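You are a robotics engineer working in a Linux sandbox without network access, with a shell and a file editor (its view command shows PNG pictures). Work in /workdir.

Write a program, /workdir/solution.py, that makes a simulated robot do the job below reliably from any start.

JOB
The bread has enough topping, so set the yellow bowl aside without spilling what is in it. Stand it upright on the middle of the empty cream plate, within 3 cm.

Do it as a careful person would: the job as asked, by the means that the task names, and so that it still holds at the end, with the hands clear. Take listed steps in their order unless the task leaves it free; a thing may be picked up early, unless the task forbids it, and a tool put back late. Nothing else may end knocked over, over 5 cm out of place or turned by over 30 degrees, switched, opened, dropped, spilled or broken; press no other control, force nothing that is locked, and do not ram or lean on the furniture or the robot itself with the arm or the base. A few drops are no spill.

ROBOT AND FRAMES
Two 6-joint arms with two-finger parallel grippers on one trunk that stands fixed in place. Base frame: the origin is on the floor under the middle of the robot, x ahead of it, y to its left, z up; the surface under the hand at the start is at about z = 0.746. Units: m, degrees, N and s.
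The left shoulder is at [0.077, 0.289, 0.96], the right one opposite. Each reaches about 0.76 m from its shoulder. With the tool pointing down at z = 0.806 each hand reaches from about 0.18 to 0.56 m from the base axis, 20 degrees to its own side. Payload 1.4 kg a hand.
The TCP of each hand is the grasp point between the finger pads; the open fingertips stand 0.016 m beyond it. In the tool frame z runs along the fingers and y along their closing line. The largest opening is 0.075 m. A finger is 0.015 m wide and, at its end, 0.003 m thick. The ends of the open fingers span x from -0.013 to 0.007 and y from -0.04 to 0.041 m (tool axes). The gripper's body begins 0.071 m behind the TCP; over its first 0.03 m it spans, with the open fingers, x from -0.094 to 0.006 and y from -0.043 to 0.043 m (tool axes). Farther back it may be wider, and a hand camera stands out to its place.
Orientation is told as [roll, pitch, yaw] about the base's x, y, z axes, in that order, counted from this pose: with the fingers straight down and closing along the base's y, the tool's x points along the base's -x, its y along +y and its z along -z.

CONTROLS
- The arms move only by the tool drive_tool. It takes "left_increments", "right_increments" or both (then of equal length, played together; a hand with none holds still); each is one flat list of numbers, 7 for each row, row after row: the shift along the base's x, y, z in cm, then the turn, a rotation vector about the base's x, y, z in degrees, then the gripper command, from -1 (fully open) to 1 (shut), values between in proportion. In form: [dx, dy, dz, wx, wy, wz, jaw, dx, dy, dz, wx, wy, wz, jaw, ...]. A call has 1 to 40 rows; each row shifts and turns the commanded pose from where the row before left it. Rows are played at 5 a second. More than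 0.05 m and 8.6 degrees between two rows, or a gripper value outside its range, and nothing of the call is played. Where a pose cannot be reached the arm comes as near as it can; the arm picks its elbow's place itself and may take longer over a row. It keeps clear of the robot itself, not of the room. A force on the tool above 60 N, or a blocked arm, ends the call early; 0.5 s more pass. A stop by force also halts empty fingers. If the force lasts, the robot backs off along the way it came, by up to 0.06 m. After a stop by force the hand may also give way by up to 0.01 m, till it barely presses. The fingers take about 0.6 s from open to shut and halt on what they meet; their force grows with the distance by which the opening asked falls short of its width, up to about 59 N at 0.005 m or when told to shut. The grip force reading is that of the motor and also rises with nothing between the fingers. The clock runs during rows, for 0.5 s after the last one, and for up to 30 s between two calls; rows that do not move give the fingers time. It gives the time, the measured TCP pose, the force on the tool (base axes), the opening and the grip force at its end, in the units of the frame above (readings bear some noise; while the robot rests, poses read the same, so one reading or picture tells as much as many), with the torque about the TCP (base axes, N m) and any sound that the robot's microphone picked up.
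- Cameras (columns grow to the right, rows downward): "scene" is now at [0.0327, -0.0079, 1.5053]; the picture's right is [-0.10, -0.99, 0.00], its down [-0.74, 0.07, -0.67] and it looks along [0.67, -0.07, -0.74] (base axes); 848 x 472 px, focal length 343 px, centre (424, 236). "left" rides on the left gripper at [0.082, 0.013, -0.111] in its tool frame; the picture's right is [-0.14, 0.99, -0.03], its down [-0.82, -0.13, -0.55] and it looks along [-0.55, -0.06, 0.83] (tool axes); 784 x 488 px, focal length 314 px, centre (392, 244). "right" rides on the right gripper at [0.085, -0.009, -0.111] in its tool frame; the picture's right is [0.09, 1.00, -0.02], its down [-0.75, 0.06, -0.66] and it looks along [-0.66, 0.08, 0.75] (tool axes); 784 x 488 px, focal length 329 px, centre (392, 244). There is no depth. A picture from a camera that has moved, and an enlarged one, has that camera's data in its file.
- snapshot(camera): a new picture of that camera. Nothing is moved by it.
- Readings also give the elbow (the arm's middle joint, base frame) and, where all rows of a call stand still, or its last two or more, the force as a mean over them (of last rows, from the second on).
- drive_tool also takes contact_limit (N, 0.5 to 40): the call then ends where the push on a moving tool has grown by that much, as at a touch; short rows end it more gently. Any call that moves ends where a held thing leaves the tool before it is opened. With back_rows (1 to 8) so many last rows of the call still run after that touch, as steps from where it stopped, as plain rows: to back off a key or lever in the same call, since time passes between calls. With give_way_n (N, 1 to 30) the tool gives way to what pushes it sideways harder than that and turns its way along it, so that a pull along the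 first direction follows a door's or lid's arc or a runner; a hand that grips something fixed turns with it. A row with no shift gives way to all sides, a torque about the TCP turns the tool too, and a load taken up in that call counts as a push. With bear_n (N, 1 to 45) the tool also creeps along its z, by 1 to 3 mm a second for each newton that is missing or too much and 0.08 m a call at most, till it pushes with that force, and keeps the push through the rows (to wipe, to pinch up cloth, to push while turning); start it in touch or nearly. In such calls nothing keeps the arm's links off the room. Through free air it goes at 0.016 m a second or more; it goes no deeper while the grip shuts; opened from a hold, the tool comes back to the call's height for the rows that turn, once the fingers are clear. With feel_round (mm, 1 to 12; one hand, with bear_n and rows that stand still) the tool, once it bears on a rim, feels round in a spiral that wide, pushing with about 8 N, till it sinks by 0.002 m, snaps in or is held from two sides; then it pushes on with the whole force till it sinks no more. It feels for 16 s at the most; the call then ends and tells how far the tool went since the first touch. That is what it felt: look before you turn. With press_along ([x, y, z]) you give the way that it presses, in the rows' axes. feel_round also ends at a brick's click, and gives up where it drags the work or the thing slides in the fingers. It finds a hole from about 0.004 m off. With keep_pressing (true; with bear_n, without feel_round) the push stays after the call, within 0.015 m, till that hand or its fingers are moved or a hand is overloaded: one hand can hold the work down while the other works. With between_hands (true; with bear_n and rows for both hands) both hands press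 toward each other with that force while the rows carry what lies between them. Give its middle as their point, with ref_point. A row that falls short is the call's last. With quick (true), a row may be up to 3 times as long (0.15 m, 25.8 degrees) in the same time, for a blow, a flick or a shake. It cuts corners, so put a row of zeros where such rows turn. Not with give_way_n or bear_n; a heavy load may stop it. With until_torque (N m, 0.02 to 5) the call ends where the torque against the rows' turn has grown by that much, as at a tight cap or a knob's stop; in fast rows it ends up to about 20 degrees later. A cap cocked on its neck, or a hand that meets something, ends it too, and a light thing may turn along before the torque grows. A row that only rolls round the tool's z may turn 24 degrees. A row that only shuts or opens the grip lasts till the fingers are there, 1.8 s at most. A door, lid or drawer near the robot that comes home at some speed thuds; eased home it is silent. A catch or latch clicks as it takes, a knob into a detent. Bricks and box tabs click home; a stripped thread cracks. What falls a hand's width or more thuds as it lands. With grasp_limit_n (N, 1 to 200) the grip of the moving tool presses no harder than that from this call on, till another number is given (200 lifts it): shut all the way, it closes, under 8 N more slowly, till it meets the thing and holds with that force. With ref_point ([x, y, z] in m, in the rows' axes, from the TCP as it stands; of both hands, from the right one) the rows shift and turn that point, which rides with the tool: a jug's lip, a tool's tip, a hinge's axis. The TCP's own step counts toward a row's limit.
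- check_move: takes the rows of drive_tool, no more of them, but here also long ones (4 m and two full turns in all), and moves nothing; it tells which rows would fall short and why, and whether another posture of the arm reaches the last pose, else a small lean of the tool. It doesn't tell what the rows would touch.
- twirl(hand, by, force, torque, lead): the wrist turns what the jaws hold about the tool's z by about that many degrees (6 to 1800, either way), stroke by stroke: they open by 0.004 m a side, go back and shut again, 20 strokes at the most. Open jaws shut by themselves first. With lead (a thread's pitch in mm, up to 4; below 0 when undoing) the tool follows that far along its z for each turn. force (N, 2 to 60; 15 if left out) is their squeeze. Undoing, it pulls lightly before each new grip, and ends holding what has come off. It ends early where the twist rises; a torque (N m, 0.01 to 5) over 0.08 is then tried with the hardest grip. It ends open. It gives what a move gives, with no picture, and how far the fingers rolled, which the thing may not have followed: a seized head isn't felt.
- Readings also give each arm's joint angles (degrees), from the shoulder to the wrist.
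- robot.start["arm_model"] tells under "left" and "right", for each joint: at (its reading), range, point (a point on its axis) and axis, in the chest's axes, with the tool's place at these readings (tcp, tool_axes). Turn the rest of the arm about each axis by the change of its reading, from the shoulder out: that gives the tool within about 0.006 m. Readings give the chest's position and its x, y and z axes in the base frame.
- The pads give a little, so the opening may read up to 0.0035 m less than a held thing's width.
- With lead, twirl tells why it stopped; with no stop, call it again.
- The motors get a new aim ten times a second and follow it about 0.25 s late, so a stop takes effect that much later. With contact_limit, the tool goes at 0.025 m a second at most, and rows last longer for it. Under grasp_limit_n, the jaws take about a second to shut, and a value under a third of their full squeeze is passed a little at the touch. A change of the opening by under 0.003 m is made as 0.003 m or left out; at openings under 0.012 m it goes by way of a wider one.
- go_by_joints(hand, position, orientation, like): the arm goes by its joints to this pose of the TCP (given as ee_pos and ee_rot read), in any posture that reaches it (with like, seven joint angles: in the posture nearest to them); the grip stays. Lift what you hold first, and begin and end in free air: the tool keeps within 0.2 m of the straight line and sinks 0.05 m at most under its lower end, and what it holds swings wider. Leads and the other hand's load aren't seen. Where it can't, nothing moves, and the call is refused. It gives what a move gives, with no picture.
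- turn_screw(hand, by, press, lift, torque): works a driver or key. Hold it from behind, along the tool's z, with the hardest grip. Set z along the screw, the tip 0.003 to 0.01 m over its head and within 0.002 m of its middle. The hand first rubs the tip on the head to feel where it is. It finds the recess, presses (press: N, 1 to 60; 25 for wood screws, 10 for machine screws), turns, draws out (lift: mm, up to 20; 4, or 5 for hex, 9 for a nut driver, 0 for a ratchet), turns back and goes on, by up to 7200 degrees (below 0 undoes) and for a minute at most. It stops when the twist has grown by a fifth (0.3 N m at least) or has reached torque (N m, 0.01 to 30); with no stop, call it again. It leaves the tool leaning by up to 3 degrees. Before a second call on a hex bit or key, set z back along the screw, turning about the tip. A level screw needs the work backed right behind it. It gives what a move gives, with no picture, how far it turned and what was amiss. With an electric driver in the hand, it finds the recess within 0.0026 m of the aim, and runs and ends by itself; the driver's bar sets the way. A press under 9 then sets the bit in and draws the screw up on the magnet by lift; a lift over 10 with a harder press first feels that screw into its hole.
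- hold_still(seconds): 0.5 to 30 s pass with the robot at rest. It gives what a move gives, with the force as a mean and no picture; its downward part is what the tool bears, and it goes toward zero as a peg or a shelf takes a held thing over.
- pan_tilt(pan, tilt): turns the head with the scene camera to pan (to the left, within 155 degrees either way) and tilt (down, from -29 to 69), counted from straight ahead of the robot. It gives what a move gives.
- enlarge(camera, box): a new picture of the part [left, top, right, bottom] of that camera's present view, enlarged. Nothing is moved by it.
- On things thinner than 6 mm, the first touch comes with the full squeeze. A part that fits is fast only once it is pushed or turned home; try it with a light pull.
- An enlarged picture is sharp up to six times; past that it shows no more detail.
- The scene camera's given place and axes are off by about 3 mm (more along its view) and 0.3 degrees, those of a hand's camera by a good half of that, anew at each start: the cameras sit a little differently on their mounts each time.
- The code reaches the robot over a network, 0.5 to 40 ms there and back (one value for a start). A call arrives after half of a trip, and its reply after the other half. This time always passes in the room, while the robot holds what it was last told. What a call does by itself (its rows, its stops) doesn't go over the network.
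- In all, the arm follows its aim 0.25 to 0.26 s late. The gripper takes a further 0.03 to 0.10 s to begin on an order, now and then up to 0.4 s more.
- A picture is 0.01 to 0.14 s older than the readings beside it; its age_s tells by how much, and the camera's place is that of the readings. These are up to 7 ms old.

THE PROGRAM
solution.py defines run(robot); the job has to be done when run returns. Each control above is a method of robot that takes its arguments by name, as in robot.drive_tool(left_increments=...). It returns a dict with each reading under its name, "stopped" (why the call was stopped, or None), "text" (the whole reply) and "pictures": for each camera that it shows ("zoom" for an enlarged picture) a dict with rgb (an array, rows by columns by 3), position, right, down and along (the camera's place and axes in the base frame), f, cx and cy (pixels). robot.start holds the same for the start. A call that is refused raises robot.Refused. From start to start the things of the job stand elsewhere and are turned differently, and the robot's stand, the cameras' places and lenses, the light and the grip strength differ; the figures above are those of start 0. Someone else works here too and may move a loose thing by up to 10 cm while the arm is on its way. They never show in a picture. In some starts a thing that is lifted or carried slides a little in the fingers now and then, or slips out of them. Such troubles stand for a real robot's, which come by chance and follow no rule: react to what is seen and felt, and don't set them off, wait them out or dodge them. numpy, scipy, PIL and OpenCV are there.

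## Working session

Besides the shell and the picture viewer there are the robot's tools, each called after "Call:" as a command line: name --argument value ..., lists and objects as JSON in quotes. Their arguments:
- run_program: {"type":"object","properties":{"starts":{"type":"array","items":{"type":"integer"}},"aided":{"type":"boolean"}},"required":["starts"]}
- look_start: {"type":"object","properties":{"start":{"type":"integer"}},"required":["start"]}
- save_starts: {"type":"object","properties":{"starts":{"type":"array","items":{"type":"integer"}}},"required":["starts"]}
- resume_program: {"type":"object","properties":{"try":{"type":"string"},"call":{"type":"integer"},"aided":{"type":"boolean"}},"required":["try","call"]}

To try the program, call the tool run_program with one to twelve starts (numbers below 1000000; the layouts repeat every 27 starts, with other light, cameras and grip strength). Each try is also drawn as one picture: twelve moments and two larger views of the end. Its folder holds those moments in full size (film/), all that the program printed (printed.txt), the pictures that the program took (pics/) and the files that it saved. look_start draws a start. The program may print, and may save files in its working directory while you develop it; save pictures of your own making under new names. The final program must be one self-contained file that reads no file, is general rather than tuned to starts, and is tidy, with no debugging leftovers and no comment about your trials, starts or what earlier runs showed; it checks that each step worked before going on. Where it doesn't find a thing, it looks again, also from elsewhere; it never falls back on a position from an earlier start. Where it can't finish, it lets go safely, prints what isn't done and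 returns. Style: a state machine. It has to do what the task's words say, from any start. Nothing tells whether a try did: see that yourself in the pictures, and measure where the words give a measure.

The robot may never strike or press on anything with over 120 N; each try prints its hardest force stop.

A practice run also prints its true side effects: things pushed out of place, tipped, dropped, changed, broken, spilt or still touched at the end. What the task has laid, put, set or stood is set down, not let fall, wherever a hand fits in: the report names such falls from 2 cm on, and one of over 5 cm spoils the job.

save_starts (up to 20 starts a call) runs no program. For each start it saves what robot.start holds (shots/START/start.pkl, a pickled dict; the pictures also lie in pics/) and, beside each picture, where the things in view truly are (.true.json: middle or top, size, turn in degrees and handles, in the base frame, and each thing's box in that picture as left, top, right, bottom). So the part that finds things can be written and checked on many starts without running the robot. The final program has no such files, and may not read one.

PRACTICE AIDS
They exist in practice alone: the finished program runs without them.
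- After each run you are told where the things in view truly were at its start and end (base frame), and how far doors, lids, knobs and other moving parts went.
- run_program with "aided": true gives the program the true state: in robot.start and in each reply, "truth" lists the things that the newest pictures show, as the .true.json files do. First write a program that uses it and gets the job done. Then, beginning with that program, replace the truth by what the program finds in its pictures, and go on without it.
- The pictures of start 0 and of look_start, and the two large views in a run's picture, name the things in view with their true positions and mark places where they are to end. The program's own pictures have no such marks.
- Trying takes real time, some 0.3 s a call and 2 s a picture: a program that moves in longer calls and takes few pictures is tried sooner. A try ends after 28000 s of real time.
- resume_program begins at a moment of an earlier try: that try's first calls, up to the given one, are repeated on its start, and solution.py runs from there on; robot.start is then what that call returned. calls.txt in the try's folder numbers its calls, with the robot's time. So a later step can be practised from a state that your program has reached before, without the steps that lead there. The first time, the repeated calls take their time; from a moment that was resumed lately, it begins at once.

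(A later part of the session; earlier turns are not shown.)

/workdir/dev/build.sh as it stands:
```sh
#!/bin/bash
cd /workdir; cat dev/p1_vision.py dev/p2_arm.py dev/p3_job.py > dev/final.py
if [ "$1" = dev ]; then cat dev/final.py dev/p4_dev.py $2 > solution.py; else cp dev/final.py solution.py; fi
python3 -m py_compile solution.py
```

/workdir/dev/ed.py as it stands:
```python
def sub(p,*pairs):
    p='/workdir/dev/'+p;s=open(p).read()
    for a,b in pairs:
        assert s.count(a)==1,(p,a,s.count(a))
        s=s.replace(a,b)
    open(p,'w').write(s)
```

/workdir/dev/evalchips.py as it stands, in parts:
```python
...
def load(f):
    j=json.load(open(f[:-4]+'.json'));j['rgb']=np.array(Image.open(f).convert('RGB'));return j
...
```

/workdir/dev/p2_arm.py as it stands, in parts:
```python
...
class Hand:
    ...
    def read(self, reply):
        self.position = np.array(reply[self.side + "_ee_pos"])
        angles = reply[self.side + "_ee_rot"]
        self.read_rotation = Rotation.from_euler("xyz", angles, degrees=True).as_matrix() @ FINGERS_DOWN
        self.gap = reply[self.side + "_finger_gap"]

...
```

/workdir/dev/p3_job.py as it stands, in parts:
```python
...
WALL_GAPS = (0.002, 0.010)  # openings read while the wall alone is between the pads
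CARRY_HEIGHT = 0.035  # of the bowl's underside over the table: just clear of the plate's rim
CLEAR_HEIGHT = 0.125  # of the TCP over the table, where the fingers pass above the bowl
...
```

View /workdir/runs/036_start18/film.png

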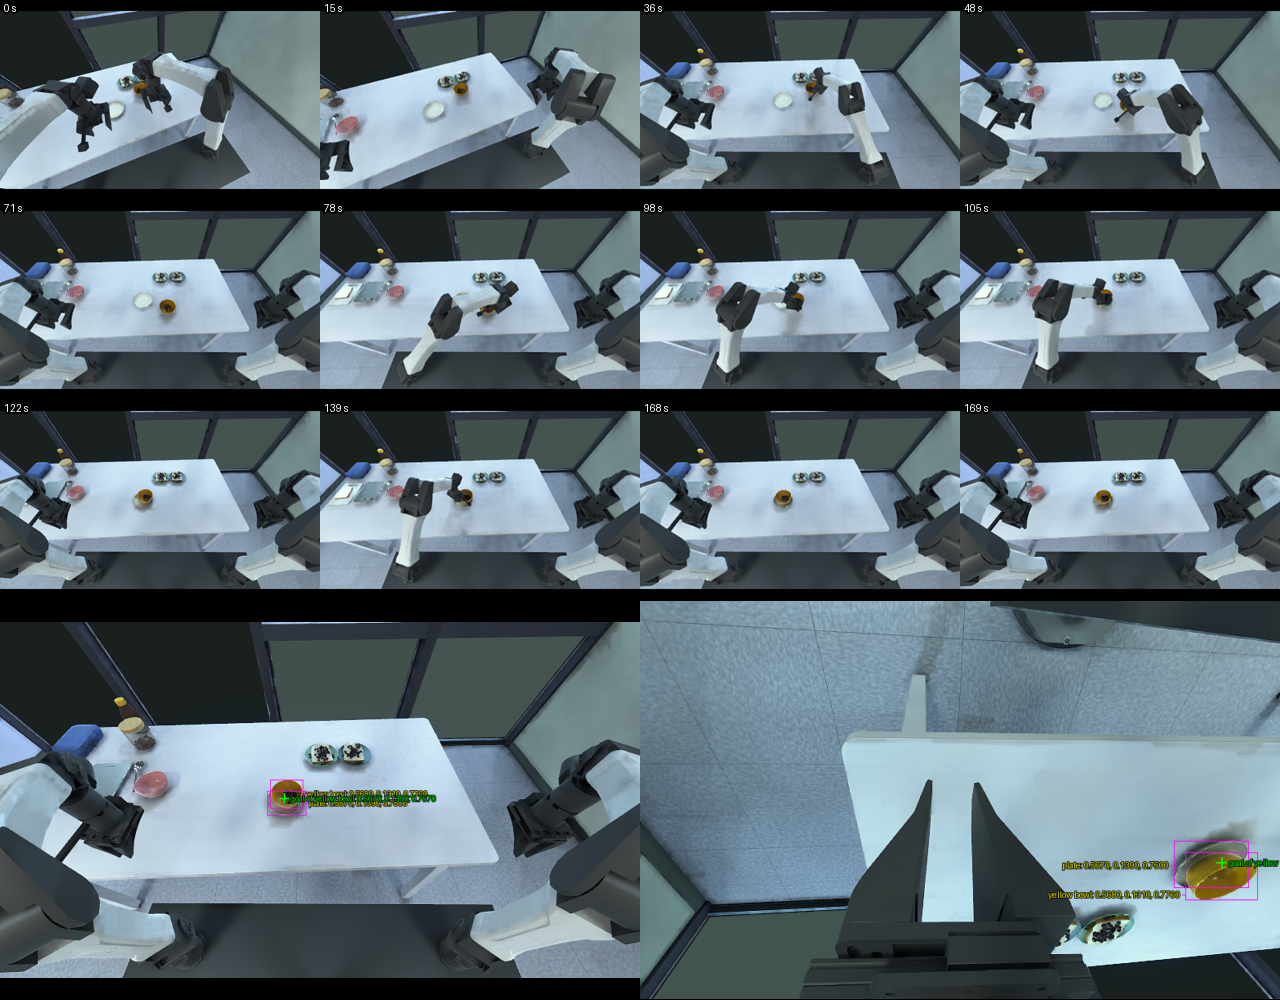

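```bash
cd /workdir && ls runs/036_start18/pics/*.png | xargs -n1 basename | tr '\n' ' '; echo; ls runs/036_start20/pics/*.png | xargs -n1 basename | tr '\n' ' '; echo; sed -n 24,52p runs/036_start20/calls.txt | cut -c1-200
```

```text
000_left.png 000_right.png 000_scene.png 006_scene.png 007_zoom.png 008_zoom.png 009_zoom.png 012_right.png 015_right.png 019_right.png 023_right.png 027_right.png 029_right.png 032_right.png 034_right.png 049_right.png 055_scene.png 056_zoom.png 057_zoom.png 058_zoom.png 061_left.png 064_left.png 068_left.png 076_left.png 078_left.png 081_left.png 083_left.png 084_left.png 085_scene.png 086_zoom.png 088_left.png 106_left.png 112_scene.png 113_zoom.png 114_zoom.png 115_zoom.png 118_left.png 120_left.png 122_left.png 128_left.png 130_left.png 132_left.png 133_left.png 134_scene.png 135_zoom.png 137_left.png 152_left.png 158_scene.png 159_zoom.png 160_zoom.png 161_zoom.png 
000_left.png 000_right.png 000_scene.png 004_scene.png 005_zoom.png 006_zoom.png 007_zoom.png 010_right.png 013_right.png 015_right.png 021_right.png 025_right.png 027_right.png 030_right.png 033_right.png 034_right.png 035_scene.png 036_zoom.png 038_right.png 049_right.png 056_scene.png 057_zoom.png 058_zoom.png 059_zoom.png 
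24 38.3 s drive_tool
25 38.3 s snapshot
26 40.5 s drive_tool
27 41.5 s drive_tool
28 41.5 s snapshot
29 41.6 s snapshot
30 41.7 s snapshot
31 41.7 s enlarge
32 43.1 s drive_tool
33 43.1 s snapshot
34 43.9 s drive_tool
35 44.6 s drive_tool
36 45.3 s drive_tool
37 46.0 s drive_tool
38 46.8 s drive_tool
39 47.5 s drive_tool
40 48.4 s drive_tool
41 49.5 s drive_tool
42 50.7 s drive_tool
43 50.7 s snapshot
44 52.0 s drive_tool
45 53.3 s drive_tool
46 54.5 s drive_tool
47 62.2 s drive_tool
48 62.2 s snapshot
49 62.3 s enlarge
50 62.4 s enlarge
51 62.7 s enlarge
```

```bash
cd /workdir && cp solution.py dev/candidate1.py && dev/build.sh dev
```

```text
(no output)
```

Call:
run_program --starts '[18,20]' --aided true

```text
start 18: the program ran to its end; ended at 119 s after 94 calls; force stops 0; side effects: none; picture: runs/037_start18/film.png
truly, at the start (base frame, m): yellow bowl middle [0.663, -0.098, 0.766], turned 93.0 degrees; plate middle [0.567, 0.139, 0.75], turned -114.0 degrees; chocolate chip middle [0.662, -0.077, 0.75], turned 54.0 degrees; chocolate chip middle [0.667, -0.099, 0.75], turned 4.0 degrees; chocolate chip middle [0.669, -0.066, 0.751], turned 162.0 degrees; chocolate chip middle [0.672, -0.087, 0.75], turned 151.0 degrees; chocolate chip middle [0.68, -0.112, 0.751], turned 158.0 degrees; chocolate chip middle [0.684, -0.084, 0.76], turned -111.0 degrees
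truly, at the end (base frame, m): yellow bowl middle [0.573, 0.121, 0.776], turned 46.0 degrees; plate middle [0.567, 0.139, 0.75], turned -114.0 degrees
The bowl stands 25.4 cm from the plate's middle.
The bowl stands 20.4 cm from the plate's middle.
The bowl stands 1.9 cm from the plate's middle.
Done: the bowl stands upright on the middle of the plate, and no spill is seen.

start 20: the program ran to its end; ended at 105 s after 96 calls; force stops 0; side effects: none; picture: runs/037_start20/film.png
truly, at the start (base frame, m): yellow bowl middle [0.593, -0.178, 0.783], turned 79.0 degrees; plate middle [0.528, 0.142, 0.768], turned 7.0 degrees
truly, at the end (base frame, m): yellow bowl middle [0.52, 0.138, 0.793], turned 124.0 degrees; plate middle [0.528, 0.142, 0.768], turned 8.0 degrees; chocolate chip middle [0.5, 0.159, 0.778], turned -129.0 degrees; chocolate chip middle [0.515, 0.158, 0.778], turned 55.0 degrees; chocolate chip middle [0.504, 0.146, 0.778], turned 15.0 degrees; chocolate chip middle [0.496, 0.14, 0.778], turned -163.0 degrees; chocolate chip middle [0.523, 0.157, 0.778], turned -57.0 degrees; chocolate chip middle [0.515, 0.145, 0.778], turned 51.0 degrees; chocolate chip middle [0.494, 0.128, 0.778], turned 41.0 degrees
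The bowl stands 32.4 cm from the plate's middle.
The bowl stands 2.4 cm from the plate's middle.
The bowl stands 0.8 cm from the plate's middle.
Done: the bowl stands upright on the middle of the plate, and no spill is seen.
```

```bash
cd /workdir && dev/build.sh; python3 dev/brief.py '037*' | cut -c1-260; for s in 18 20; do awk '/^ALIGN/{f=1} f' runs/037_start$s/log.txt | grep -v "chips" | cut -c1-150 | awk '{print} /^SURVEY/{exit}'; done
```

```text
037_start18
   r(1,30,28)>0F sk2.2,0.3,-1.1 PIN z766t1d17 z795t3d17 z796t2d17 z798t2d17 LOW z782t1d17 td9:[3,3,12] WIT z766t0
   l(1,60,15)>15T sk-2.7,-3.6,0. PIN z766t1d16 z793t1!2/14d15 z802t6d14 z800t6d13 ALI z800t6 LOW z794t4d13 td10:[4,-2,12] WIT z776t0
037_start20
   r(1,15,22)>22T sk3.4,-0.3,-1.4 PIN z783t1!1/11d17 z813t2d18 z822t1d18 z819t1d18 z809t1d17 ALI z808t1 LOW z803t1!7/14d17 td7:[3,0,12] WIT z794t1
   l(-1,120,22)>22T sk1.3,2.,-1. PIN z794t1d19 z825t1d17 z830t1d17 ALI z830t1 LOW z816t0d16 td10:[2,1,12] WIT z793t0
ALIGN
  #68 snapshot left |  bowl [560, 126, 800] t6 y46.0 | plate [567, 139, 750] t0 y-114.0
      find_bowl [561, 135, 816] t3.4 s0.78/0.81
  #69 snapshot scene |  bowl [560, 126, 800] t6 y46.0 | plate [567, 139, 750] t0 y-114.0
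  #70 enlarge scene |  bowl [560, 126, 800] t6 y46.0 | plate [567, 139, 750] t0 y-114.0
      plate_rims [564, 132, 767] t0.7 s0.56/0.62
      plate_rims 
   HELD [-3, 56, -1] [-0.35  0.2  -0.91] depth 13.7
LOWER
  #71 99.0 l n4 p [508, 137, 796] lag [-2, 0, 0] F [6, -2, -1] gap 0.0042 26.4 q [85, 37, 76, -73] 
  #72 snapshot left |  bowl [562, 123, 794] t4 y46.0 | plate [567, 139, 750] t0 y-114.0
      find_bowl [562, 132, 809] t0.7 s0.77/0.80
  #73 99.8 l n1 p [507, 138, 795] lag [-5, 2, 2] F [-5, 1, 1] gap 0.0042 26.0 q [85, 37, 76, -73] 
   HELD [-3, 56, -1] [-0.35  0.2  -0.91] depth 13.5
TOUCH_DOWN
  #74 100.6 l n1 p [508, 137, 793] lag [-3, 1, 3] F [-6, 1, 2] gap 0.0042 26.6 q [85, 37, 76, -73] 
  #75 101.3 l n1 p [509, 137, 790] lag [-3, 1, 3] F [-1, 0, 1] gap 0.0042 26.6 q [85, 36, 76, -73] 
  #76 102.0 l n1 p [509, 137, 786] lag [-3, 1, 2] F [-2, 0, 1] gap 0.0042 26.9 q [85, 36, 76, -73] 
  #77 102.8 l n1 p [510, 136, 784] lag [-2, 0, 3] F [-1, 1, 1] gap 0.0042 26.2 q [85, 36, 76, -73] 
  #78 103.5 l n1 p [511, 136, 782] lag [-1, 0, 4] F [0, 0, 2] gap 0.0042 26.0 q [85, 35, 76, -73] 
  #79 104.2 l n1 p [511, 137, 780] lag [0, 0, 5] F [1, 0, 1] gap 0.0042 25.9 q [85, 34, 76, -73] 
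  #80 104.9 l n1 p [513, 136, 779] lag [1, 0, 7] F [-1, 0, 2] gap 0.0042 25.4 q [85, 34, 76, -73] 
  #81 105.7 l n1 p [515, 135, 778] lag [3, -1, 9] F [0, 0, 3] gap 0.0042 26.6 q [85, 33, 76, -73] 
  #82 106.4 l n1 p [516, 135, 778] lag [4, -2, 12] F [-5, 2, 2] gap 0.0042 26.4 q [85, 33, 76, -73] 
  #83 107.3 l n2 p [516, 135, 778] lag [4, -2, 3] F [-1, 0, 0] gap 0.0042 25.9 q [85, 33, 76, -73] 
   HELD [-3, 56, -1] [-0.35  0.2  -0.91] depth 13.5
RELEASE
  #84 108.5 l n2 p [516, 135, 778] lag [4, -2, 3] F [0, 0, 0] gap 0.0132 0.5 q [85, 33, 76, -73] 
  #85 109.4 l n2 p [516, 135, 778] lag [4, -2, 3] F [0, 0, 0] gap 0.0231 0.1 q [85, 33, 76, -73] 
WITHDRAW
  #86 snapshot left |  bowl [573, 121, 776] t0 y46.0 | plate [567, 139, 750] t0 y-114.0
      find_bowl [574, 131, 790] t3.8 s0.86/0.89
  #87 110.6 l n3 p [516, 138, 786] lag [-2, 1, -5] F [-4, 0, 0] gap 0.0231 0.1 q [82, 37, 76, -73] 
  #88 112.0 l n4 p [514, 148, 814] lag [1, -1, -4] F [5, -4, -1] gap 0.0231 0.1 q [83, 40, 76, -74] 
  #89 113.1 l n3 p [511, 150, 855] lag [-2, 1, -7] F [-1, 0, -2] gap 0.0231 0.1 q [79, 49, 76, -74] 
SURVEY
ALIGN
  #29 snapshot right |  bowl [533, 119, 808] t1 y112.0 | plate [528, 142, 768] t0 y7.0
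      find_bowl [525, 134, 849] t0.8 s0.76/0.77
  #30 snapshot scene |  bowl [533, 119, 808] t1 y112.0 | plate [528, 142, 768] t0 y7.0
  #31 enlarge scene |  bowl [533, 119, 808] t1 y112.0 | plate [528, 142, 768] t0 y7.0
      plate_rims [525, 138, 781] t0.2 s0.47/0.62
      plate_rims 
   HELD [-4, 53, -5] [-0.37  0.21 -0.9 ] depth 16.6
LOWER
  #32 43.0 r n3 p [503, 90, 826] lag [1, -3, 3] F [0, -1, 1] gap 0.0042 29.8 q [41, 51, 104, 67] 
  #33 snapshot right |  bowl [535, 122, 803] t1 y113.0 | plate [528, 142, 768] t0 y7.0
      find_bowl [527, 136, 843] t0.1 s0.76/0.77
  #34 43.9 r n1 p [501, 92, 823] lag [0, -3, 3] F [3, 3, 1] gap 0.0042 29.8 q [41, 51, 104, 67] 
   HELD [-4, 54, -5] [-0.37  0.21 -0.91] depth 17.3
TOUCH_DOWN
  #35 44.6 r n1 p [500, 92, 819] lag [-1, -3, 2] F [-1, -1, 1] gap 0.0042 30.1 q [42, 50, 104, 67] 
  #36 45.3 r n1 p [501, 92, 816] lag [0, -3, 2] F [2, 1, 1] gap 0.0042 30.4 q [43, 49, 104, 67] 
  #37 46.1 r n1 p [501, 93, 816] lag [0, -2, 5] F [-2, -1, 0] gap 0.0042 29.9 q [43, 49, 104, 67] 
  #38 46.8 r n1 p [503, 94, 815] lag [2, -1, 7] F [1, 1, 2] gap 0.0042 30.2 q [43, 48, 104, 67] 
  #39 47.5 r n1 p [503, 94, 815] lag [2, -1, 10] F [0, -1, 2] gap 0.0042 30.5 q [43, 48, 104, 67] 
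  #40 48.2 r n1 p [504, 95, 814] lag [3, 0, 12] F [0, 0, 3] gap 0.0042 30.3 q [43, 47, 104, 67] 
  #41 49.2 r n2 p [504, 95, 815] lag [3, 1, 3] F [-7, -8, 0] gap 0.0042 30.0 q [43, 47, 104, 67] 
   HELD [-4, 54, -5] [-0.37  0.21 -0.91] depth 17.3
RELEASE
  #42 50.3 r n2 p [503, 94, 814] lag [2, -1, 3] F [3, 2, 1] gap 0.0132 0.1 q [44, 48, 104, 67] 
  #43 51.4 r n2 p [501, 93, 814] lag [0, -2, 3] F [-5, -6, 0] gap 0.0232 0.0 q [43, 48, 104, 67] 
WITHDRAW
  #44 snapshot right |  bowl [538, 133, 794] t1 y112.0 | plate [528, 142, 768] t0 y7.0
      find_bowl [531, 148, 833] t0.3 s0.78/0.86
  #45 52.7 r n3 p [500, 96, 824] lag [-2, -4, -3] F [-6, -6, -1] gap 0.0232 0.1 q [38, 53, 104, 67] 
  #46 54.0 r n4 p [487, 97, 841] lag [-2, -2, -14] F [2, 1, -2] gap 0.0232 0.0 q [40, 55, 104, 68] 
  #47 55.1 r n3 p [487, 102, 895] lag [-2, 2, 3] F [-5, -4, 0] gap 0.0232 0.1 q [22, 68, 104, 68] 
SURVEY
```

```bash
cd /workdir && cat > dev/clear.py <<'E'
import sys,re,glob,numpy as np
rows=[]
for pat in sys.argv[1:]:
  for d in sorted(glob.glob('/workdir/runs/'+pat)):
    try: L=open(d+'/log.txt').read().split('\n')
    except: continue
    st='';seq=[];p0=None;pl=None;table=None
    for i,l in enumerate(L):
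        if re.match('[A-Z_]+$',l): st=l
        m=re.search(r'SKEW.*table (\S+)',l)
        if m: table=float(m[1])*1000;seq=[]
        m=re.search(r'plate \[(\S+), (\S+), (\S+)\]',l)
        if m: pl=np.array(list(map(float,m.groups())));p0=pl if p0 is None else p0
        m=re.search(r'snapshot (left|right) \|  bowl \[(\S+), (\S+), (\S+)\] t(\d+)',l)
        if m and pl is not None and st in('PINCH','CARRY','ALIGN'):
            b=np.array(list(map(float,m.groups()[1:4])));t=float(m[5])
            e=[re.search(r'find_bowl \[(\S+), (\S+), (\S+)\]',x) for x in L[i+1:i+3]];e=[x for x in e if x]
            ez=float(e[0][3])-b[2]-25 if e else np.nan
            seq.append((st,np.hypot(*(b-pl)[:2]),b[2]-25-33*np.sin(np.radians(t))-pl[2]-9.5,ez))
            if st=='ALIGN' and len(seq)>3:
                rows.append((d.split('/')[-1],seq[0][3],seq[-3][1],seq[-3][2],seq[-1][2],seq[-1][3],np.hypot(*(pl-p0)[:2])))
A=np.array([r[1:] for r in rows]);print(len(A))
for k,n in enumerate('zerr_pick dist_prev clear_prev clear_end zerr_end plate_moved'.split()): print(n,np.nanpercentile(A[:,k],[0,5,25,50,75,95,100]).round(1))
print('zerr change',np.nanpercentile(A[:,4]-A[:,0],[0,5,25,50,75,95,100]).round(1))
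for r in rows:
    if min(r[3],r[4])<8 or 1.5<r[6]<20: print(r[0],np.round(r[1:]))
E
python3 dev/clear.py '02[6-8]*' '031*' '034*' '037*'
```

```text
53
zerr_pick [-8. -4. -2.  0.  2.  8. 10.]
dist_prev [ 10.8  25.6 105.6 112.5 128.5 136.9 141.3]
clear_prev [ 4.3  6.  10.9 12.9 16.3 21.3 25.8]
clear_end [  4.9   9.7  15.3  18.5  21.5  26.6 118.4]
zerr_end [-15.   -9.5  -4.5  -1.    2.    8.5  16. ]
plate_moved [  0.    0.    0.    0.    0.    0.  297.6]
zerr change [-10.   -7.5  -3.5  -1.    0.5   3.5   6. ]
026_start35 [  7. 116.   6.  10.  nan   0.]
027_start13 [ -3. 124.   6.  18.  -3.   0.]
028_start54 [  0. 100.   5.  15.   3.   0.]
031_start89 [  9. 107.   6.  11.   9.   0.]
034_start270 [  1. 105.   4.  17.   4.   0.]
034_start278 [  6. 110.   6.   9.   6.   0.]
037_start20 [ 10. 125.  16.   5.  16.   0.]
```

```bash
cd /workdir && cat > dev/offs.py <<'E'
import sys,re,glob,numpy as np
rows=[];V=r'\[(\S+), (\S+), (\S+)\]';vec=lambda m,k=0:np.array(list(map(float,m.groups()[k:k+3])))
for pat in sys.argv[1:]:
  for d in sorted(glob.glob('/workdir/runs/'+pat)):
    try: L=open(d+'/log.txt').read().split('\n')
    except: continue
    st='';E={};T={};P=None;cam=''
    for i,l in enumerate(L):
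        if re.match('[A-Z_]+$',l):
            if l=='SURVEY' and P is not None and 'LOWER' in E:
                rows.append(dict(d=d.split('/')[-1],now=(P-pl)-(E['LOWER']-T['LOWER']),off=E['APPROACH']-E['SURVEY'],td=T['WITHDRAW']-T['LOWER'],fin=T['WITHDRAW']-pl,hand=hand,pl=pl,aimerr=P-E['LOWER']));P=None;E.pop('LOWER')
            st=l
        m=re.search('PLAN (left|right)',l)
        if m: hand=m[1]
        m=re.search(r'plate '+V,l)
        if m: pl=vec(m)
        m=re.search(r'\|  bowl '+V,l)
        if m: T[st]=vec(m)
        m=re.search(r'find_bowl '+V,l)
        if m: E[st]=vec(m)
        m=re.search(r'plate_rims '+V,l)
        if m and st=='ALIGN' and 'enlarge' in L[i-1]: P=vec(m)
rows=[r for r in rows if np.hypot(*r['now'][:2])<40]
N=np.array([r['now'][:2] for r in rows]);O=np.array([r['off'][:2] for r in rows]);print(len(N))
for k in (0,0.5,0.7,1): print(k,np.percentile(np.hypot(*(N+k*O).T),[50,90,100]).round(1))
F=np.array([r['fin'][:2] for r in rows]);print('final',np.percentile(np.hypot(*F.T),[50,90,100]).round(1))
R=np.array([r['pl'][:2]-[77,289 if r['hand']=='left' else -289] for r in rows]);R/=np.hypot(*R.T)[:,None]
D=np.array([(r['td']-r['aimerr'])[:2] for r in rows])
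print('touch-down drift radial',np.percentile((D*R).sum(1),[0,10,50,90,100]).round(1),'tangential',np.percentile(np.cross(R,D),[0,10,50,90,100]).round(1))
print('final radial',np.percentile((F*R).sum(1),[0,10,50,90,100]).round(1))
for k in (0,0.7):
  for b in (0,5): print(k,b,np.percentile(np.hypot(*(N+k*O+D-b*R).T),[50,90,100]).round(1))
E
python3 dev/offs.py '02[6-8]*' '031*' '034*' '037*' 2>&1 | grep -v -i "deprec\|print("
```

```text
49
0 [ 7.6 12.7 18.7]
0.5 [ 5.1  8.5 15.8]
0.7 [ 4.3 10.7 14.7]
1 [ 4.5 11.9 19. ]
final [ 7.1 12.1 19. ]
touch-down drift radial [-0.6  4.1  7.3 10.3 13.3] tangential [-6.1 -2.3  0.2  2.8 15.4]
final radial [-6.4 -2.8  3.2 11.4 15.1]
0 0 [ 7.1 12.1 19. ]
0 5 [ 6.4 11.5 16.6]
0.7 0 [ 7.9 11.8 14.5]
0.7 5 [ 5.1 10.5 14.3]
```

```bash
cd /workdir && python3 - <<'E'
import sys;sys.path.insert(0,'/workdir/dev')
from ed import sub
sub('p3_job.py',("CARRY_HEIGHT = 0.035  # of the bowl's underside over the table: just clear of the plate's rim","CARRY_HEIGHT = 0.045  # of the bowl's underside over the table: the plate's rim plus the arm's error"))
E
dev/build.sh dev
```

```text
(no output)
```

Call:
run_program --starts '[20,18,41,42,44,46,47,116,118,120]' --aided true

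```text
start 20: the program ran to its end; ended at 63 s after 50 calls; force stops 0; side effects: none; picture: runs/038_start20/film.png
truly, at the start (base frame, m): yellow bowl middle [0.593, -0.178, 0.783], turned 79.0 degrees; plate middle [0.528, 0.142, 0.768], turned 7.0 degrees
truly, at the end (base frame, m): yellow bowl middle [0.539, 0.132, 0.793], turned 111.0 degrees; plate middle [0.528, 0.142, 0.768], turned 7.0 degrees
The bowl stands 32.4 cm from the plate's middle.
The bowl stands 1.6 cm from the plate's middle.
Done: the bowl stands upright on the middle of the plate, and no spill is seen.

start 18: the program ran to its end; ended at 120 s after 95 calls; force stops 0; side effects: none; picture: runs/038_start18/film.png
truly, at the start (base frame, m): yellow bowl middle [0.663, -0.098, 0.766], turned 93.0 degrees; plate middle [0.567, 0.139, 0.75], turned -114.0 degrees; chocolate chip middle [0.662, -0.077, 0.75], turned 54.0 degrees; chocolate chip middle [0.667, -0.099, 0.75], turned 4.0 degrees; chocolate chip middle [0.669, -0.066, 0.751], turned 162.0 degrees; chocolate chip middle [0.672, -0.087, 0.75], turned 151.0 degrees; chocolate chip middle [0.68, -0.112, 0.751], turned 158.0 degrees; chocolate chip middle [0.684, -0.084, 0.76], turned -111.0 degrees
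truly, at the end (base frame, m): yellow bowl middle [0.57, 0.119, 0.776], turned 41.0 degrees; plate middle [0.567, 0.139, 0.75], turned -114.0 degrees
The bowl stands 25.5 cm from the plate's middle.
The bowl stands 20.2 cm from the plate's middle.
The bowl stands 2.0 cm from the plate's middle.
Done: the bowl stands upright on the middle of the plate, and no spill is seen.

start 41: the program ran to its end; ended at 59 s after 54 calls; force stops 0; side effects: none; picture: runs/038_start41/film.png
truly, at the start (base frame, m): yellow bowl middle [0.568, -0.051, 0.778], turned -9.0 degrees; plate middle [0.497, 0.227, 0.763], turned -144.0 degrees; chocolate chip middle [0.566, -0.055, 0.763], turned -97.0 degrees; chocolate chip middle [0.577, -0.063, 0.763], turned 49.0 degrees; chocolate chip middle [0.589, -0.055, 0.763], turned -47.0 degrees; chocolate chip middle [0.553, -0.076, 0.764], turned 31.0 degrees; chocolate chip middle [0.715, 0.054, 0.78], turned -164.0 degrees; chocolate chip middle [0.589, -0.065, 0.766], turned -123.0 degrees
truly, at the end (base frame, m): yellow bowl middle [0.502, 0.219, 0.789], turned 29.0 degrees; plate middle [0.5, 0.227, 0.763], turned -144.0 degrees; chocolate chip middle [0.498, 0.231, 0.773], turned -75.0 degrees; chocolate chip middle [0.491, 0.214, 0.773], turned 34.0 degrees; chocolate chip middle [0.519, 0.243, 0.776], turned -94.0 degrees; chocolate chip middle [0.514, 0.233, 0.774], turned -135.0 degrees; chocolate chip middle [0.504, 0.221, 0.773], turned 53.0 degrees; chocolate chip middle [0.529, 0.236, 0.774], turned -36.0 degrees; chocolate chip middle [0.49, 0.195, 0.774], turned 48.0 degrees; chocolate chip middle [0.516, 0.22, 0.773], turned -6.0 degrees; chocolate chip middle [0.523, 0.225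, 0.774], turned -149.0 degrees; chocolate chip middle [0.503, 0.202, 0.774], turned 160.0 degrees; chocolate chip middle [0.513, 0.208, 0.773], turned -25.0 degrees; chocolate chip middle [0.524, 0.215, 0.774], turned -120.0 degrees; chocolate chip middle [0.532, 0.224, 0.773], turned -98.0 degrees; chocolate chip middle [0.501, 0.191, 0.774], turned 63.0 degrees
The bowl stands 28.6 cm from the plate's middle.
The bowl stands 0.7 cm from the plate's middle.
Done: the bowl stands upright on the middle of the plate, and no spill is seen.

start 42: the program ran to its end; ended at 116 s after 95 calls; force stops 0; side effects: none; picture: runs/038_start42/film.png
truly, at the start (base frame, m): yellow bowl middle [0.534, -0.268, 0.771], turned 148.0 degrees; plate middle [0.533, 0.151, 0.756], turned 33.0 degrees; chocolate chip middle [0.543, -0.285, 0.756], turned 148.0 degrees; chocolate chip middle [0.52, -0.248, 0.759], turned 34.0 degrees; chocolate chip middle [0.531, -0.254, 0.756], turned -153.0 degrees; chocolate chip middle [0.562, -0.281, 0.757], turned -155.0 degrees; chocolate chip middle [0.532, -0.246, 0.756], turned 108.0 degrees; chocolate chip middle [0.535, -0.242, 0.765], turned -55.0 degrees; chocolate chip middle [0.523, -0.238, 0.756], turned 69.0 degrees; chocolate chip middle [0.531, -0.234, 0.769], turned -147.0 degrees; chocolate chip middle [0.556, -0.262, 0.756], turned -147.0 degrees; chocolate chip middle [0.529, -0.232, 0.759], turned -31.0 degrees
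truly, at the end (base frame, m): yellow bowl middle [0.536, 0.153, 0.782], turned 58.0 degrees; plate middle [0.533, 0.151, 0.756], turned 33.0 degrees; pink bowl middle [0.562, 0.637, 0.771], turned -54.0 degrees
The bowl stands 41.7 cm from the plate's middle.
The bowl stands 26.1 cm from the plate's middle.
The bowl stands 0.5 cm from the plate's middle.
Done: the bowl stands upright on the middle of the plate, and no spill is seen.

start 44: the program ran to its end; ended at 69 s after 52 calls; force stops 0; side effects: none; picture: runs/038_start44/film.png
truly, at the start (base frame, m): yellow bowl middle [0.566, -0.085, 0.765], turned -54.0 degrees; plate middle [0.642, 0.14, 0.75], turned 104.0 degrees; chocolate chip middle [0.542, -0.115, 0.757], turned -91.0 degrees; chocolate chip middle [0.547, -0.109, 0.754], turned 18.0 degrees; chocolate chip middle [0.556, -0.118, 0.763], turned 11.0 degrees; chocolate chip middle [0.556, -0.108, 0.759], turned 102.0 degrees; chocolate chip middle [0.559, -0.106, 0.75], turned -94.0 degrees; chocolate chip middle [0.564, -0.099, 0.75], turned 4.0 degrees; chocolate chip middle [0.562, -0.086, 0.75], turned -142.0 degrees; chocolate chip middle [0.571, -0.109, 0.753], turned -168.0 degrees; chocolate chip middle [0.564, -0.066, 0.75], turned -54.0 degrees; chocolate chip middle [0.578, -0.115, 0.75], turned 15.0 degrees; chocolate chip middle [0.574, -0.086, 0.75], turned -58.0 degrees; chocolate chip middle [0.578, -0.102, 0.75], turned -92.0 degrees; chocolate chip middle [0.58, -0.074, 0.75], turned -113.0 degrees; chocolate chip middle [0.679, -0.112, 0.756], turned -100.0 degrees
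truly, at the end (base frame, m): yellow bowl middle [0.643, 0.139, 0.776], turned -14.0 degrees; plate middle [0.642, 0.14, 0.75], turned 104.0 degrees
The bowl stands 23.7 cm from the plate's middle.
The bowl stands 0.5 cm from the plate's middle.
Done: the bowl stands upright on the middle of the plate, and no spill is seen.

start 46: the program ran to its end; ended at 106 s after 92 calls; force stops 0; side effects: chip bowl was pushed out of place; picture: runs/038_start46/film.png
truly, at the start (base frame, m): yellow bowl middle [0.615, -0.142, 0.775], turned 35.0 degrees; plate middle [0.535, 0.166, 0.759], turned -39.0 degrees; chocolate chip middle [0.612, -0.164, 0.76], turned 100.0 degrees; chocolate chip middle [0.616, -0.146, 0.759], turned -54.0 degrees; chocolate chip middle [0.617, -0.133, 0.759], turned 31.0 degrees; chocolate chip middle [0.622, -0.17, 0.76], turned 74.0 degrees; chocolate chip middle [0.63, -0.144, 0.759], turned 93.0 degrees; chocolate chip middle [0.632, -0.165, 0.76], turned -61.0 degrees; chocolate chip middle [0.638, -0.153, 0.769], turned -169.0 degrees; chocolate chip middle [0.639, -0.161, 0.764], turned 106.0 degrees; chocolate chip middle [0.633, -0.13, 0.759], turned -4.0 degrees; chocolate chip middle [0.636, -0.149, 0.759], turned -5.0 degrees; chocolate chip middle [0.64, -0.137, 0.762], turned -80.0 degrees; chocolate chip middle [0.648, -0.153, 0.773], turned 99.0 degrees; chocolate chip middle [0.645, -0.167, 0.767], turned -2.0 degrees; chocolate chip middle [0.646, -0.13, 0.76], turned 103.0 degrees
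truly, at the end (base frame, m): yellow bowl middle [0.538, 0.167, 0.785], turned 62.0 degrees; plate middle [0.535, 0.166, 0.759], turned -39.0 degrees; chocolate chip middle [0.501, -0.253, 0.754], turned 84.0 degrees
The bowl stands 31.5 cm from the plate's middle.
The bowl stands 21.5 cm from the plate's middle.
The bowl stands 0.3 cm from the plate's middle.
Done: the bowl stands upright on the middle of the plate, and no spill is seen.

start 47: the program ran to its end; ended at 106 s after 90 calls; force stops 0; side effects: none; picture: runs/038_start47/film.png
truly, at the start (base frame, m): yellow bowl middle [0.593, -0.177, 0.783], turned 79.0 degrees; plate middle [0.528, 0.142, 0.768], turned 7.0 degrees
truly, at the end (base frame, m): yellow bowl middle [0.535, 0.143, 0.793], turned 45.0 degrees; plate middle [0.536, 0.139, 0.768], turned 5.0 degrees; chocolate chip middle [0.521, 0.156, 0.778], turned -16.0 degrees
The bowl stands 32.5 cm from the plate's middle.
The bowl stands 19.9 cm from the plate's middle.
The bowl stands 0.5 cm from the plate's middle.
Done: the bowl stands upright on the middle of the plate, and no spill is seen.

start 116: the program ran to its end; ended at 58 s after 54 calls; force stops 0; side effects: none; picture: runs/038_start116/film.png
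truly, at the start (base frame, m): yellow bowl middle [0.557, -0.059, 0.777], turned 45.0 degrees; plate middle [0.561, 0.158, 0.761], turned 154.0 degrees; chocolate chip middle [0.572, -0.044, 0.761], turned 6.0 degrees; chocolate chip middle [0.558, -0.063, 0.761], turned -44.0 degrees; chocolate chip middle [0.585, -0.042, 0.762], turned 114.0 degrees; chocolate chip middle [0.58, -0.05, 0.764], turned -69.0 degrees; chocolate chip middle [0.537, -0.083, 0.762], turned 101.0 degrees; chocolate chip middle [0.557, -0.081, 0.761], turned 110.0 degrees; chocolate chip middle [0.568, -0.086, 0.762], turned 85.0 degrees
truly, at the end (base frame, m): yellow bowl middle [0.565, 0.165, 0.787], turned 38.0 degrees; plate middle [0.561, 0.158, 0.761], turned 154.0 degrees; pink bowl middle [0.562, 0.672, 0.777], turned -65.0 degrees
The bowl stands 21.7 cm from the plate's middle.
The bowl stands 0.9 cm from the plate's middle.
Done: the bowl stands upright on the middle of the plate, and no spill is seen.

start 118: the program ran to its end; ended at 113 s after 93 calls; force stops 0; side effects: none; picture: runs/038_start118/film.png
truly, at the start (base frame, m): yellow bowl middle [0.54, -0.081, 0.772], turned -166.0 degrees; plate middle [0.677, 0.199, 0.756], turned -104.0 degrees; chocolate chip middle [0.513, -0.059, 0.769], turned -101.0 degrees; chocolate chip middle [0.522, -0.063, 0.766], turned -10.0 degrees; chocolate chip middle [0.544, -0.052, 0.757], turned -126.0 degrees; chocolate chip middle [0.551, -0.061, 0.757], turned -101.0 degrees; chocolate chip middle [0.54, -0.077, 0.756], turned 105.0 degrees; chocolate chip middle [0.536, -0.089, 0.756], turned -170.0 degrees; chocolate chip middle [0.569, -0.07, 0.757], turned -109.0 degrees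; chocolate chip middle [0.558, -0.086, 0.756], turned -166.0 degrees; chocolate chip middle [0.545, -0.099, 0.756], turned 135.0 degrees
truly, at the end (base frame, m): yellow bowl middle [0.674, 0.196, 0.782], turned 49.0 degrees; plate middle [0.677, 0.199, 0.756], turned -104.0 degrees
The bowl stands 31.0 cm from the plate's middle.
The bowl stands 30.7 cm from the plate's middle.
The bowl stands 0.2 cm from the plate's middle.
Done: the bowl stands upright on the middle of the plate, and no spill is seen.

start 120: the program ran to its end; ended at 100 s after 89 calls; force stops 0; side effects: none; picture: runs/038_start120/film.png
truly, at the start (base frame, m): yellow bowl middle [0.507, -0.279, 0.785], turned 9.0 degrees; plate middle [0.532, 0.157, 0.769], turned 163.0 degrees; chocolate chip middle [0.5, -0.307, 0.77], turned 48.0 degrees; chocolate chip middle [0.523, -0.315, 0.776], turned -28.0 degrees; chocolate chip middle [0.512, -0.307, 0.769], turned -87.0 degrees; chocolate chip middle [0.519, -0.307, 0.773], turned 80.0 degrees; chocolate chip middle [0.523, -0.299, 0.779], turned 165.0 degrees; chocolate chip middle [0.532, -0.303, 0.782], turned 73.0 degrees; chocolate chip middle [0.519, -0.287, 0.769], turned 67.0 degrees; chocolate chip middle [0.535, -0.295, 0.769], turned -71.0 degrees; chocolate chip middle [0.531, -0.286, 0.772], turned -106.0 degrees; chocolate chip middle [0.528, -0.276, 0.769], turned -30.0 degrees; chocolate chip middle [0.54, -0.282, 0.77], turned 77.0 degrees
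truly, at the end (base frame, m): yellow bowl middle [0.539, 0.153, 0.795], turned 28.0 degrees; plate middle [0.54, 0.154, 0.769], turned 163.0 degrees; pink bowl middle [0.613, 0.575, 0.785], turned -65.0 degrees
The bowl stands 43.6 cm from the plate's middle.
The bowl stands 26.1 cm from the plate's middle.
The bowl stands 0.2 cm from the plate's middle.
Not fully done: the bowl is in place, but 1 chip(s) seem spilled.
```

```bash
cd /workdir && dev/build.sh; python3 dev/brief.py '038*' | cut -c1-260; python3 dev/clear.py '038*'
```

```text
038_start116
   l(1,30,15)>15T sk2.1,3.4,0.2 PIN z777t1!4/14d17 z813t6d19 z812t2!0/14d18 z816t2d18 ALI z816t2 LOW z801t2d17 td8:[6,-3,12] WIT z787t0
038_start118
   r(1,105,22)>0F sk1.3,1.1,-0.3 PIN z773t2!7/14d18 z811t2d18 z814t2d18 LOW z789t2d17 td9:[6,4,12] WIT z772t0
   l(1,90,22)>22T sk-1.8,-2.5,0.2 PIN z772t2d17 z814t2d18 z812t4d18 z824t4d18 z821t4d18 ALI z821t4 LOW z798t4d17 td8:[2,-2,13] WIT z782t0
038_start120
   r(-1,30,15)>30F sk1.2,-0.5,-0.2 PIN z785t1d17 z820t6d19 z828t1d18 z831t0d19 LOW z797t0d17 td7:[3,3,10] WIT z785t0
   l(1,45,15)>15T sk-0.6,0.1,0.2 PIN z785t1!8/14d17 z824t3d18 z827t2d18 z828t2d18 ALI z828t2 LOW z810t0d18 td9:[7,-3,12] WIT z795t0
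038_start18
   r(1,30,28)>0F sk2.2,0.3,-1.1 PIN z766t1d17 z804t3d17 z805t2d17 z806t1d13 LOW z782t1d13 td9:[2,4,12] WIT z766t0
   l(1,60,15)>15T sk-2.8,-3.6,0. PIN z766t1d19 z804t5d20 z812t4d20 z816t3d20 ALI z816t3 LOW z798t4d19 td10:[5,-3,12] WIT z776t0
038_start20
   r(1,15,22)>22T sk3.3,-0.3,-1.4 PIN z783t1!1/13d17 z823t2d18 z830t1d18 z829t1d18 z827t1d18 ALI z827t1 LOW z797t1!7/14d17 td6:[5,1,12] WIT z793t0
038_start41
   l(-1,30,22)>22T sk-0.5,0.5,0.1 PIN z779t1!5/11d18 z819t2d19 z817t1!0/11d17 z821t1d17 z824t1d17 ALI z824t1 LOW z804t0!7/14d17 td9:[7,-2,12] WIT z789t0
038_start42
   r(1,75,15)>0F sk4.4,2.9,-0.6 PIN z772t1!5/14d18 z807t2d19 z818t6d18 z819t7d18 LOW z789t7d18 td8:[8,6,11] WIT z771t0
   l(1,75,15)>15T sk1.1,-0.7,-0.5 PIN z772t2d20 z811t2d21 z816t1d21 z816t2d21 ALI z816t2 LOW z800t0d21 td9:[5,-1,11] WIT z782t0
038_start44
   l(-1,45,28)>28T sk-3.4,2.3,1.3 PIN z766t2d19 z803t3d20 z804t2d20 z804t2d20 ALI z804t2 LOW z789t1d20 td8:[1,-3,11] WIT z776t0
038_start46
   r(-1,30,15)>30F sk2.,-0.5,-0.4 PIN z775t0d20 z810t8!8/14d21 z814t1d20 z817t1d20 LOW z790t0d19 td8:[2,3,12] WIT z775t0
   l(1,30,15)>15T sk1.3,1.3,-0.1 PIN z775t1!7/14d16 z807t4!0/14d17 z814t2d16 z817t2d16 ALI z817t2 LOW z800t1d16 td8:[4,-3,11] WIT z785t0
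038_start47
   r(1,15,15)>0F sk3.7,0.1,-1. PIN z783t0d17 z818t2d18 z823t2d18 z823t2d18 LOW z796t1d18 td8:[6,4,12] WIT z783t0
   l(1,60,15)>15T sk1.8,2.7,0. PIN z783t1d18 z822t4d20 z820t4d20 z823t4d20 ALI z823t4 LOW z806t3d19 td7:[6,-3,11] WIT z793t0
10
zerr_pick [-3.  -2.1  1.   5.5  6.8 10.5 11. ]
dist_prev [ 98.   99.  108.3 111.  122.7 130.1 134.2]
clear_prev [15.2 15.3 18.6 22.6 25.1 28.8 31.2]
clear_end [18.2 18.3 20.1 23.6 25.5 29.1 29.8]
zerr_end [-10.   -6.4  -1.2   4.5   6.8  14.3  17. ]
plate_moved [0. 0. 0. 0. 0. 0. 0.]
zerr change [-7.  -5.2 -2.8 -1.   0.8  4.3  7. ]
```

```bash
cd /workdir && cat dev/chipplot.py | head -40; python3 - <<'E'
import pickle,numpy as np
for r in pickle.load(open('/workdir/runs/038_start46/rec.pkl','rb')):
    if r['fn']=='chips': print(r['n'],r['state'],len(r['C']),[o for o in r['out'] if o[0]<0.66])
E
python3 dev/evalchips.py '038*'; ls runs/038_start46/pics/*.png | xargs -n1 basename | tr '\n' ' '; echo;  ls runs/038_start120/pics/*scene.png | xargs -n1 basename | tr '\n' ' '
```

```text
import sys,pickle,re,numpy as np,cv2
from PIL import Image
rows=[]
for d in sys.argv[1:]:
    A=pickle.load(open('/workdir/runs/'+d+'/rec.pkl','rb'));R=[r for r in A if r['fn']=='chips'];B={r['n']:r for r in A if r['fn']=='find_bowl'}
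    T=[]
    for r in R[:22]:
        im=np.full((150,150,3),255,np.uint8);cv2.circle(im,(75,75),72,(200,160,0),1);cv2.circle(im,(75,75),40,(220,220,220),1)
        for c in r['C']: cv2.circle(im,(int(75+1.2*c[0]),int(75-1.2*c[1])),7,(int(np.clip((c[2]+16)*20,0,255)),0,0),-1)
        if r['n'] in B and 'yellow bowl' in B[r['n']]['truth']:
            b=B[r['n']]['truth']['yellow bowl'];v=B[r['n']]['tcp']-b['centre'];a=np.arctan2(v[1],v[0])-np.radians(b['yaw']);cv2.circle(im,(int(75+68*np.cos(a)),int(75-68*np.sin(a))),5,(0,0,255),-1)
        cv2.putText(im,f"{r['n']}{r['state'][:3]} {len(r['C'])}+{len(r['out'])}",(2,10),0,0.35,(0,120,0));T.append(im)
    T+=[np.full((150,150,3),255,np.uint8)]*(-len(T)%11)
    rows+=[np.hstack(T[i:i+11]) for i in range(0,len(T),11)]
Image.fromarray(np.vstack(rows)).save('/tmp/m.png')
9 approach 14 []
12 approach 14 []
15 approach 14 []
20 pinch 14 []
23 carry 14 []
25 carry 14 []
27 carry 14 []
29 lower 14 []
41 withdraw 11 []
51 approach 14 []
54 approach 14 []
57 approach 14 []
61 pinch 14 []
63 carry 14 []
65 carry 14 []
67 carry 14 []
68 align 14 []
72 lower 14 []
84 withdraw 14 []
038_start120 [(146, -327, '')]
000_left.png 000_right.png 000_scene.png 006_scene.png 007_zoom.png 008_zoom.png 009_zoom.png 012_right.png 015_right.png 019_right.png 024_right.png 028_right.png 030_right.png 032_right.png 035_right.png 048_right.png 055_scene.png 056_zoom.png 057_zoom.png 058_zoom.png 061_left.png 064_left.png 068_left.png 072_left.png 075_left.png 077_left.png 079_left.png 080_left.png 081_scene.png 082_zoom.png 084_left.png 098_left.png 104_scene.png 105_zoom.png 106_zoom.png 107_zoom.png 
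000_scene.png 004_scene.png 049_scene.png 077_scene.png 101_scene.png 
```

```bash
cd /workdir && python3 -c "
from PIL import Image
P='runs/038_start46/pics/'
L=['008_zoom','057_zoom','035_right','048_right','106_zoom','105_zoom']
M=Image.new('RGB',(1696,488*3))
for i,n in enumerate(L): M.paste(Image.open(P+n+'.png'),(848*(i%2),488*(i//2)))
M.resize((1272,1098),Image.LANCZOS).save('/tmp/m.png')"; sed -n '/#29 /,/#46 /p' runs/038_start46/log.txt | cut -c1-140
```

```text
  #29 snapshot right |  bowl [473, -43, 790] t0 y59.0 | plate [535, 166, 759] t0 y-39.0
      chips same 14/14
      find_bowl [475, -43, 810] t0.6 s0.71/0.77
  #30 44.5 r n1 p [421, -56, 787] lag [-2, 1, 3] F [1, 2, 2] gap 0.0061 26.6 q [108, 16, 84, -56] 
   HELD [-10, -57, 0] [-0.3  -0.29 -0.91] depth 19.8
TOUCH_DOWN
  #31 45.2 r n1 p [421, -56, 784] lag [-2, 1, 3] F [1, -1, 2] gap 0.0061 25.8 q [108, 15, 84, -56] 
  #32 45.9 r n1 p [421, -56, 781] lag [-3, 1, 3] F [-2, -2, 2] gap 0.0061 25.5 q [108, 15, 84, -56] 
  #33 46.6 r n1 p [421, -56, 777] lag [-3, 1, 3] F [-1, -1, 2] gap 0.0061 26.4 q [108, 14, 84, -56] 
  #34 47.3 r n1 p [421, -55, 775] lag [-2, 1, 4] F [0, -1, 1] gap 0.0061 25.8 q [108, 14, 84, -56] 
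  #35 48.0 r n1 p [423, -55, 775] lag [-1, 2, 6] F [0, 0, 3] gap 0.0061 25.4 q [108, 13, 84, -56] 
  #36 48.7 r n1 p [424, -54, 774] lag [0, 2, 9] F [0, 0, 3] gap 0.0061 25.7 q [108, 13, 84, -56] 
  #37 49.4 r n1 p [425, -54, 774] lag [2, 3, 12] F [-3, -1, 5] gap 0.0059 25.9 q [108, 12, 84, -56] 
  #38 50.3 r n2 p [426, -54, 774] lag [2, 3, 3] F [-1, 0, 1] gap 0.0059 25.8 q [108, 12, 84, -56] 
   HELD [-10, -57, 0] [-0.3  -0.29 -0.91] depth 19.8
RELEASE
  #39 51.4 r n2 p [426, -54, 774] lag [2, 2, 3] F [-1, 1, 1] gap 0.0129 0.1 q [108, 12, 84, -56] 
  #40 52.5 r n2 p [426, -54, 774] lag [2, 2, 3] F [0, 0, 1] gap 0.023 0.0 q [108, 12, 84, -56] 
WITHDRAW
  #41 snapshot right |  bowl [477, -41, 775] t0 y59.0 | plate [535, 166, 759] t0 y-39.0
      chips same 10/11
      find_bowl [481, -42, 794] t0.3 s0.82/0.89
  #42 53.7 r n3 p [420, -58, 779] lag [-5, -2, -8] F [0, 0, -3] gap 0.023 0.0 q [108, 15, 84, -56] 
  #43 55.0 r n4 p [417, -64, 811] lag [0, 2, -3] F [2, 2, -1] gap 0.023 0.1 q [109, 19, 84, -56] 
  #44 56.3 r n4 p [414, -68, 863] lag [-2, -2, -7] F [0, 0, -3] gap 0.023 0.1 q [104, 31, 84, -56] 
SURVEY
  #45 61.8 r n25 p [250, -478, 980] lag [0, 2, 0] F [-2, 3, -2] gap 0.023 0.1 q [98, 77, 89, -38] 
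  #46 snapshot scene |  bowl [476, -42, 775] t0 y59.0 | plate [535, 166, 759] t0 y-39.0
```

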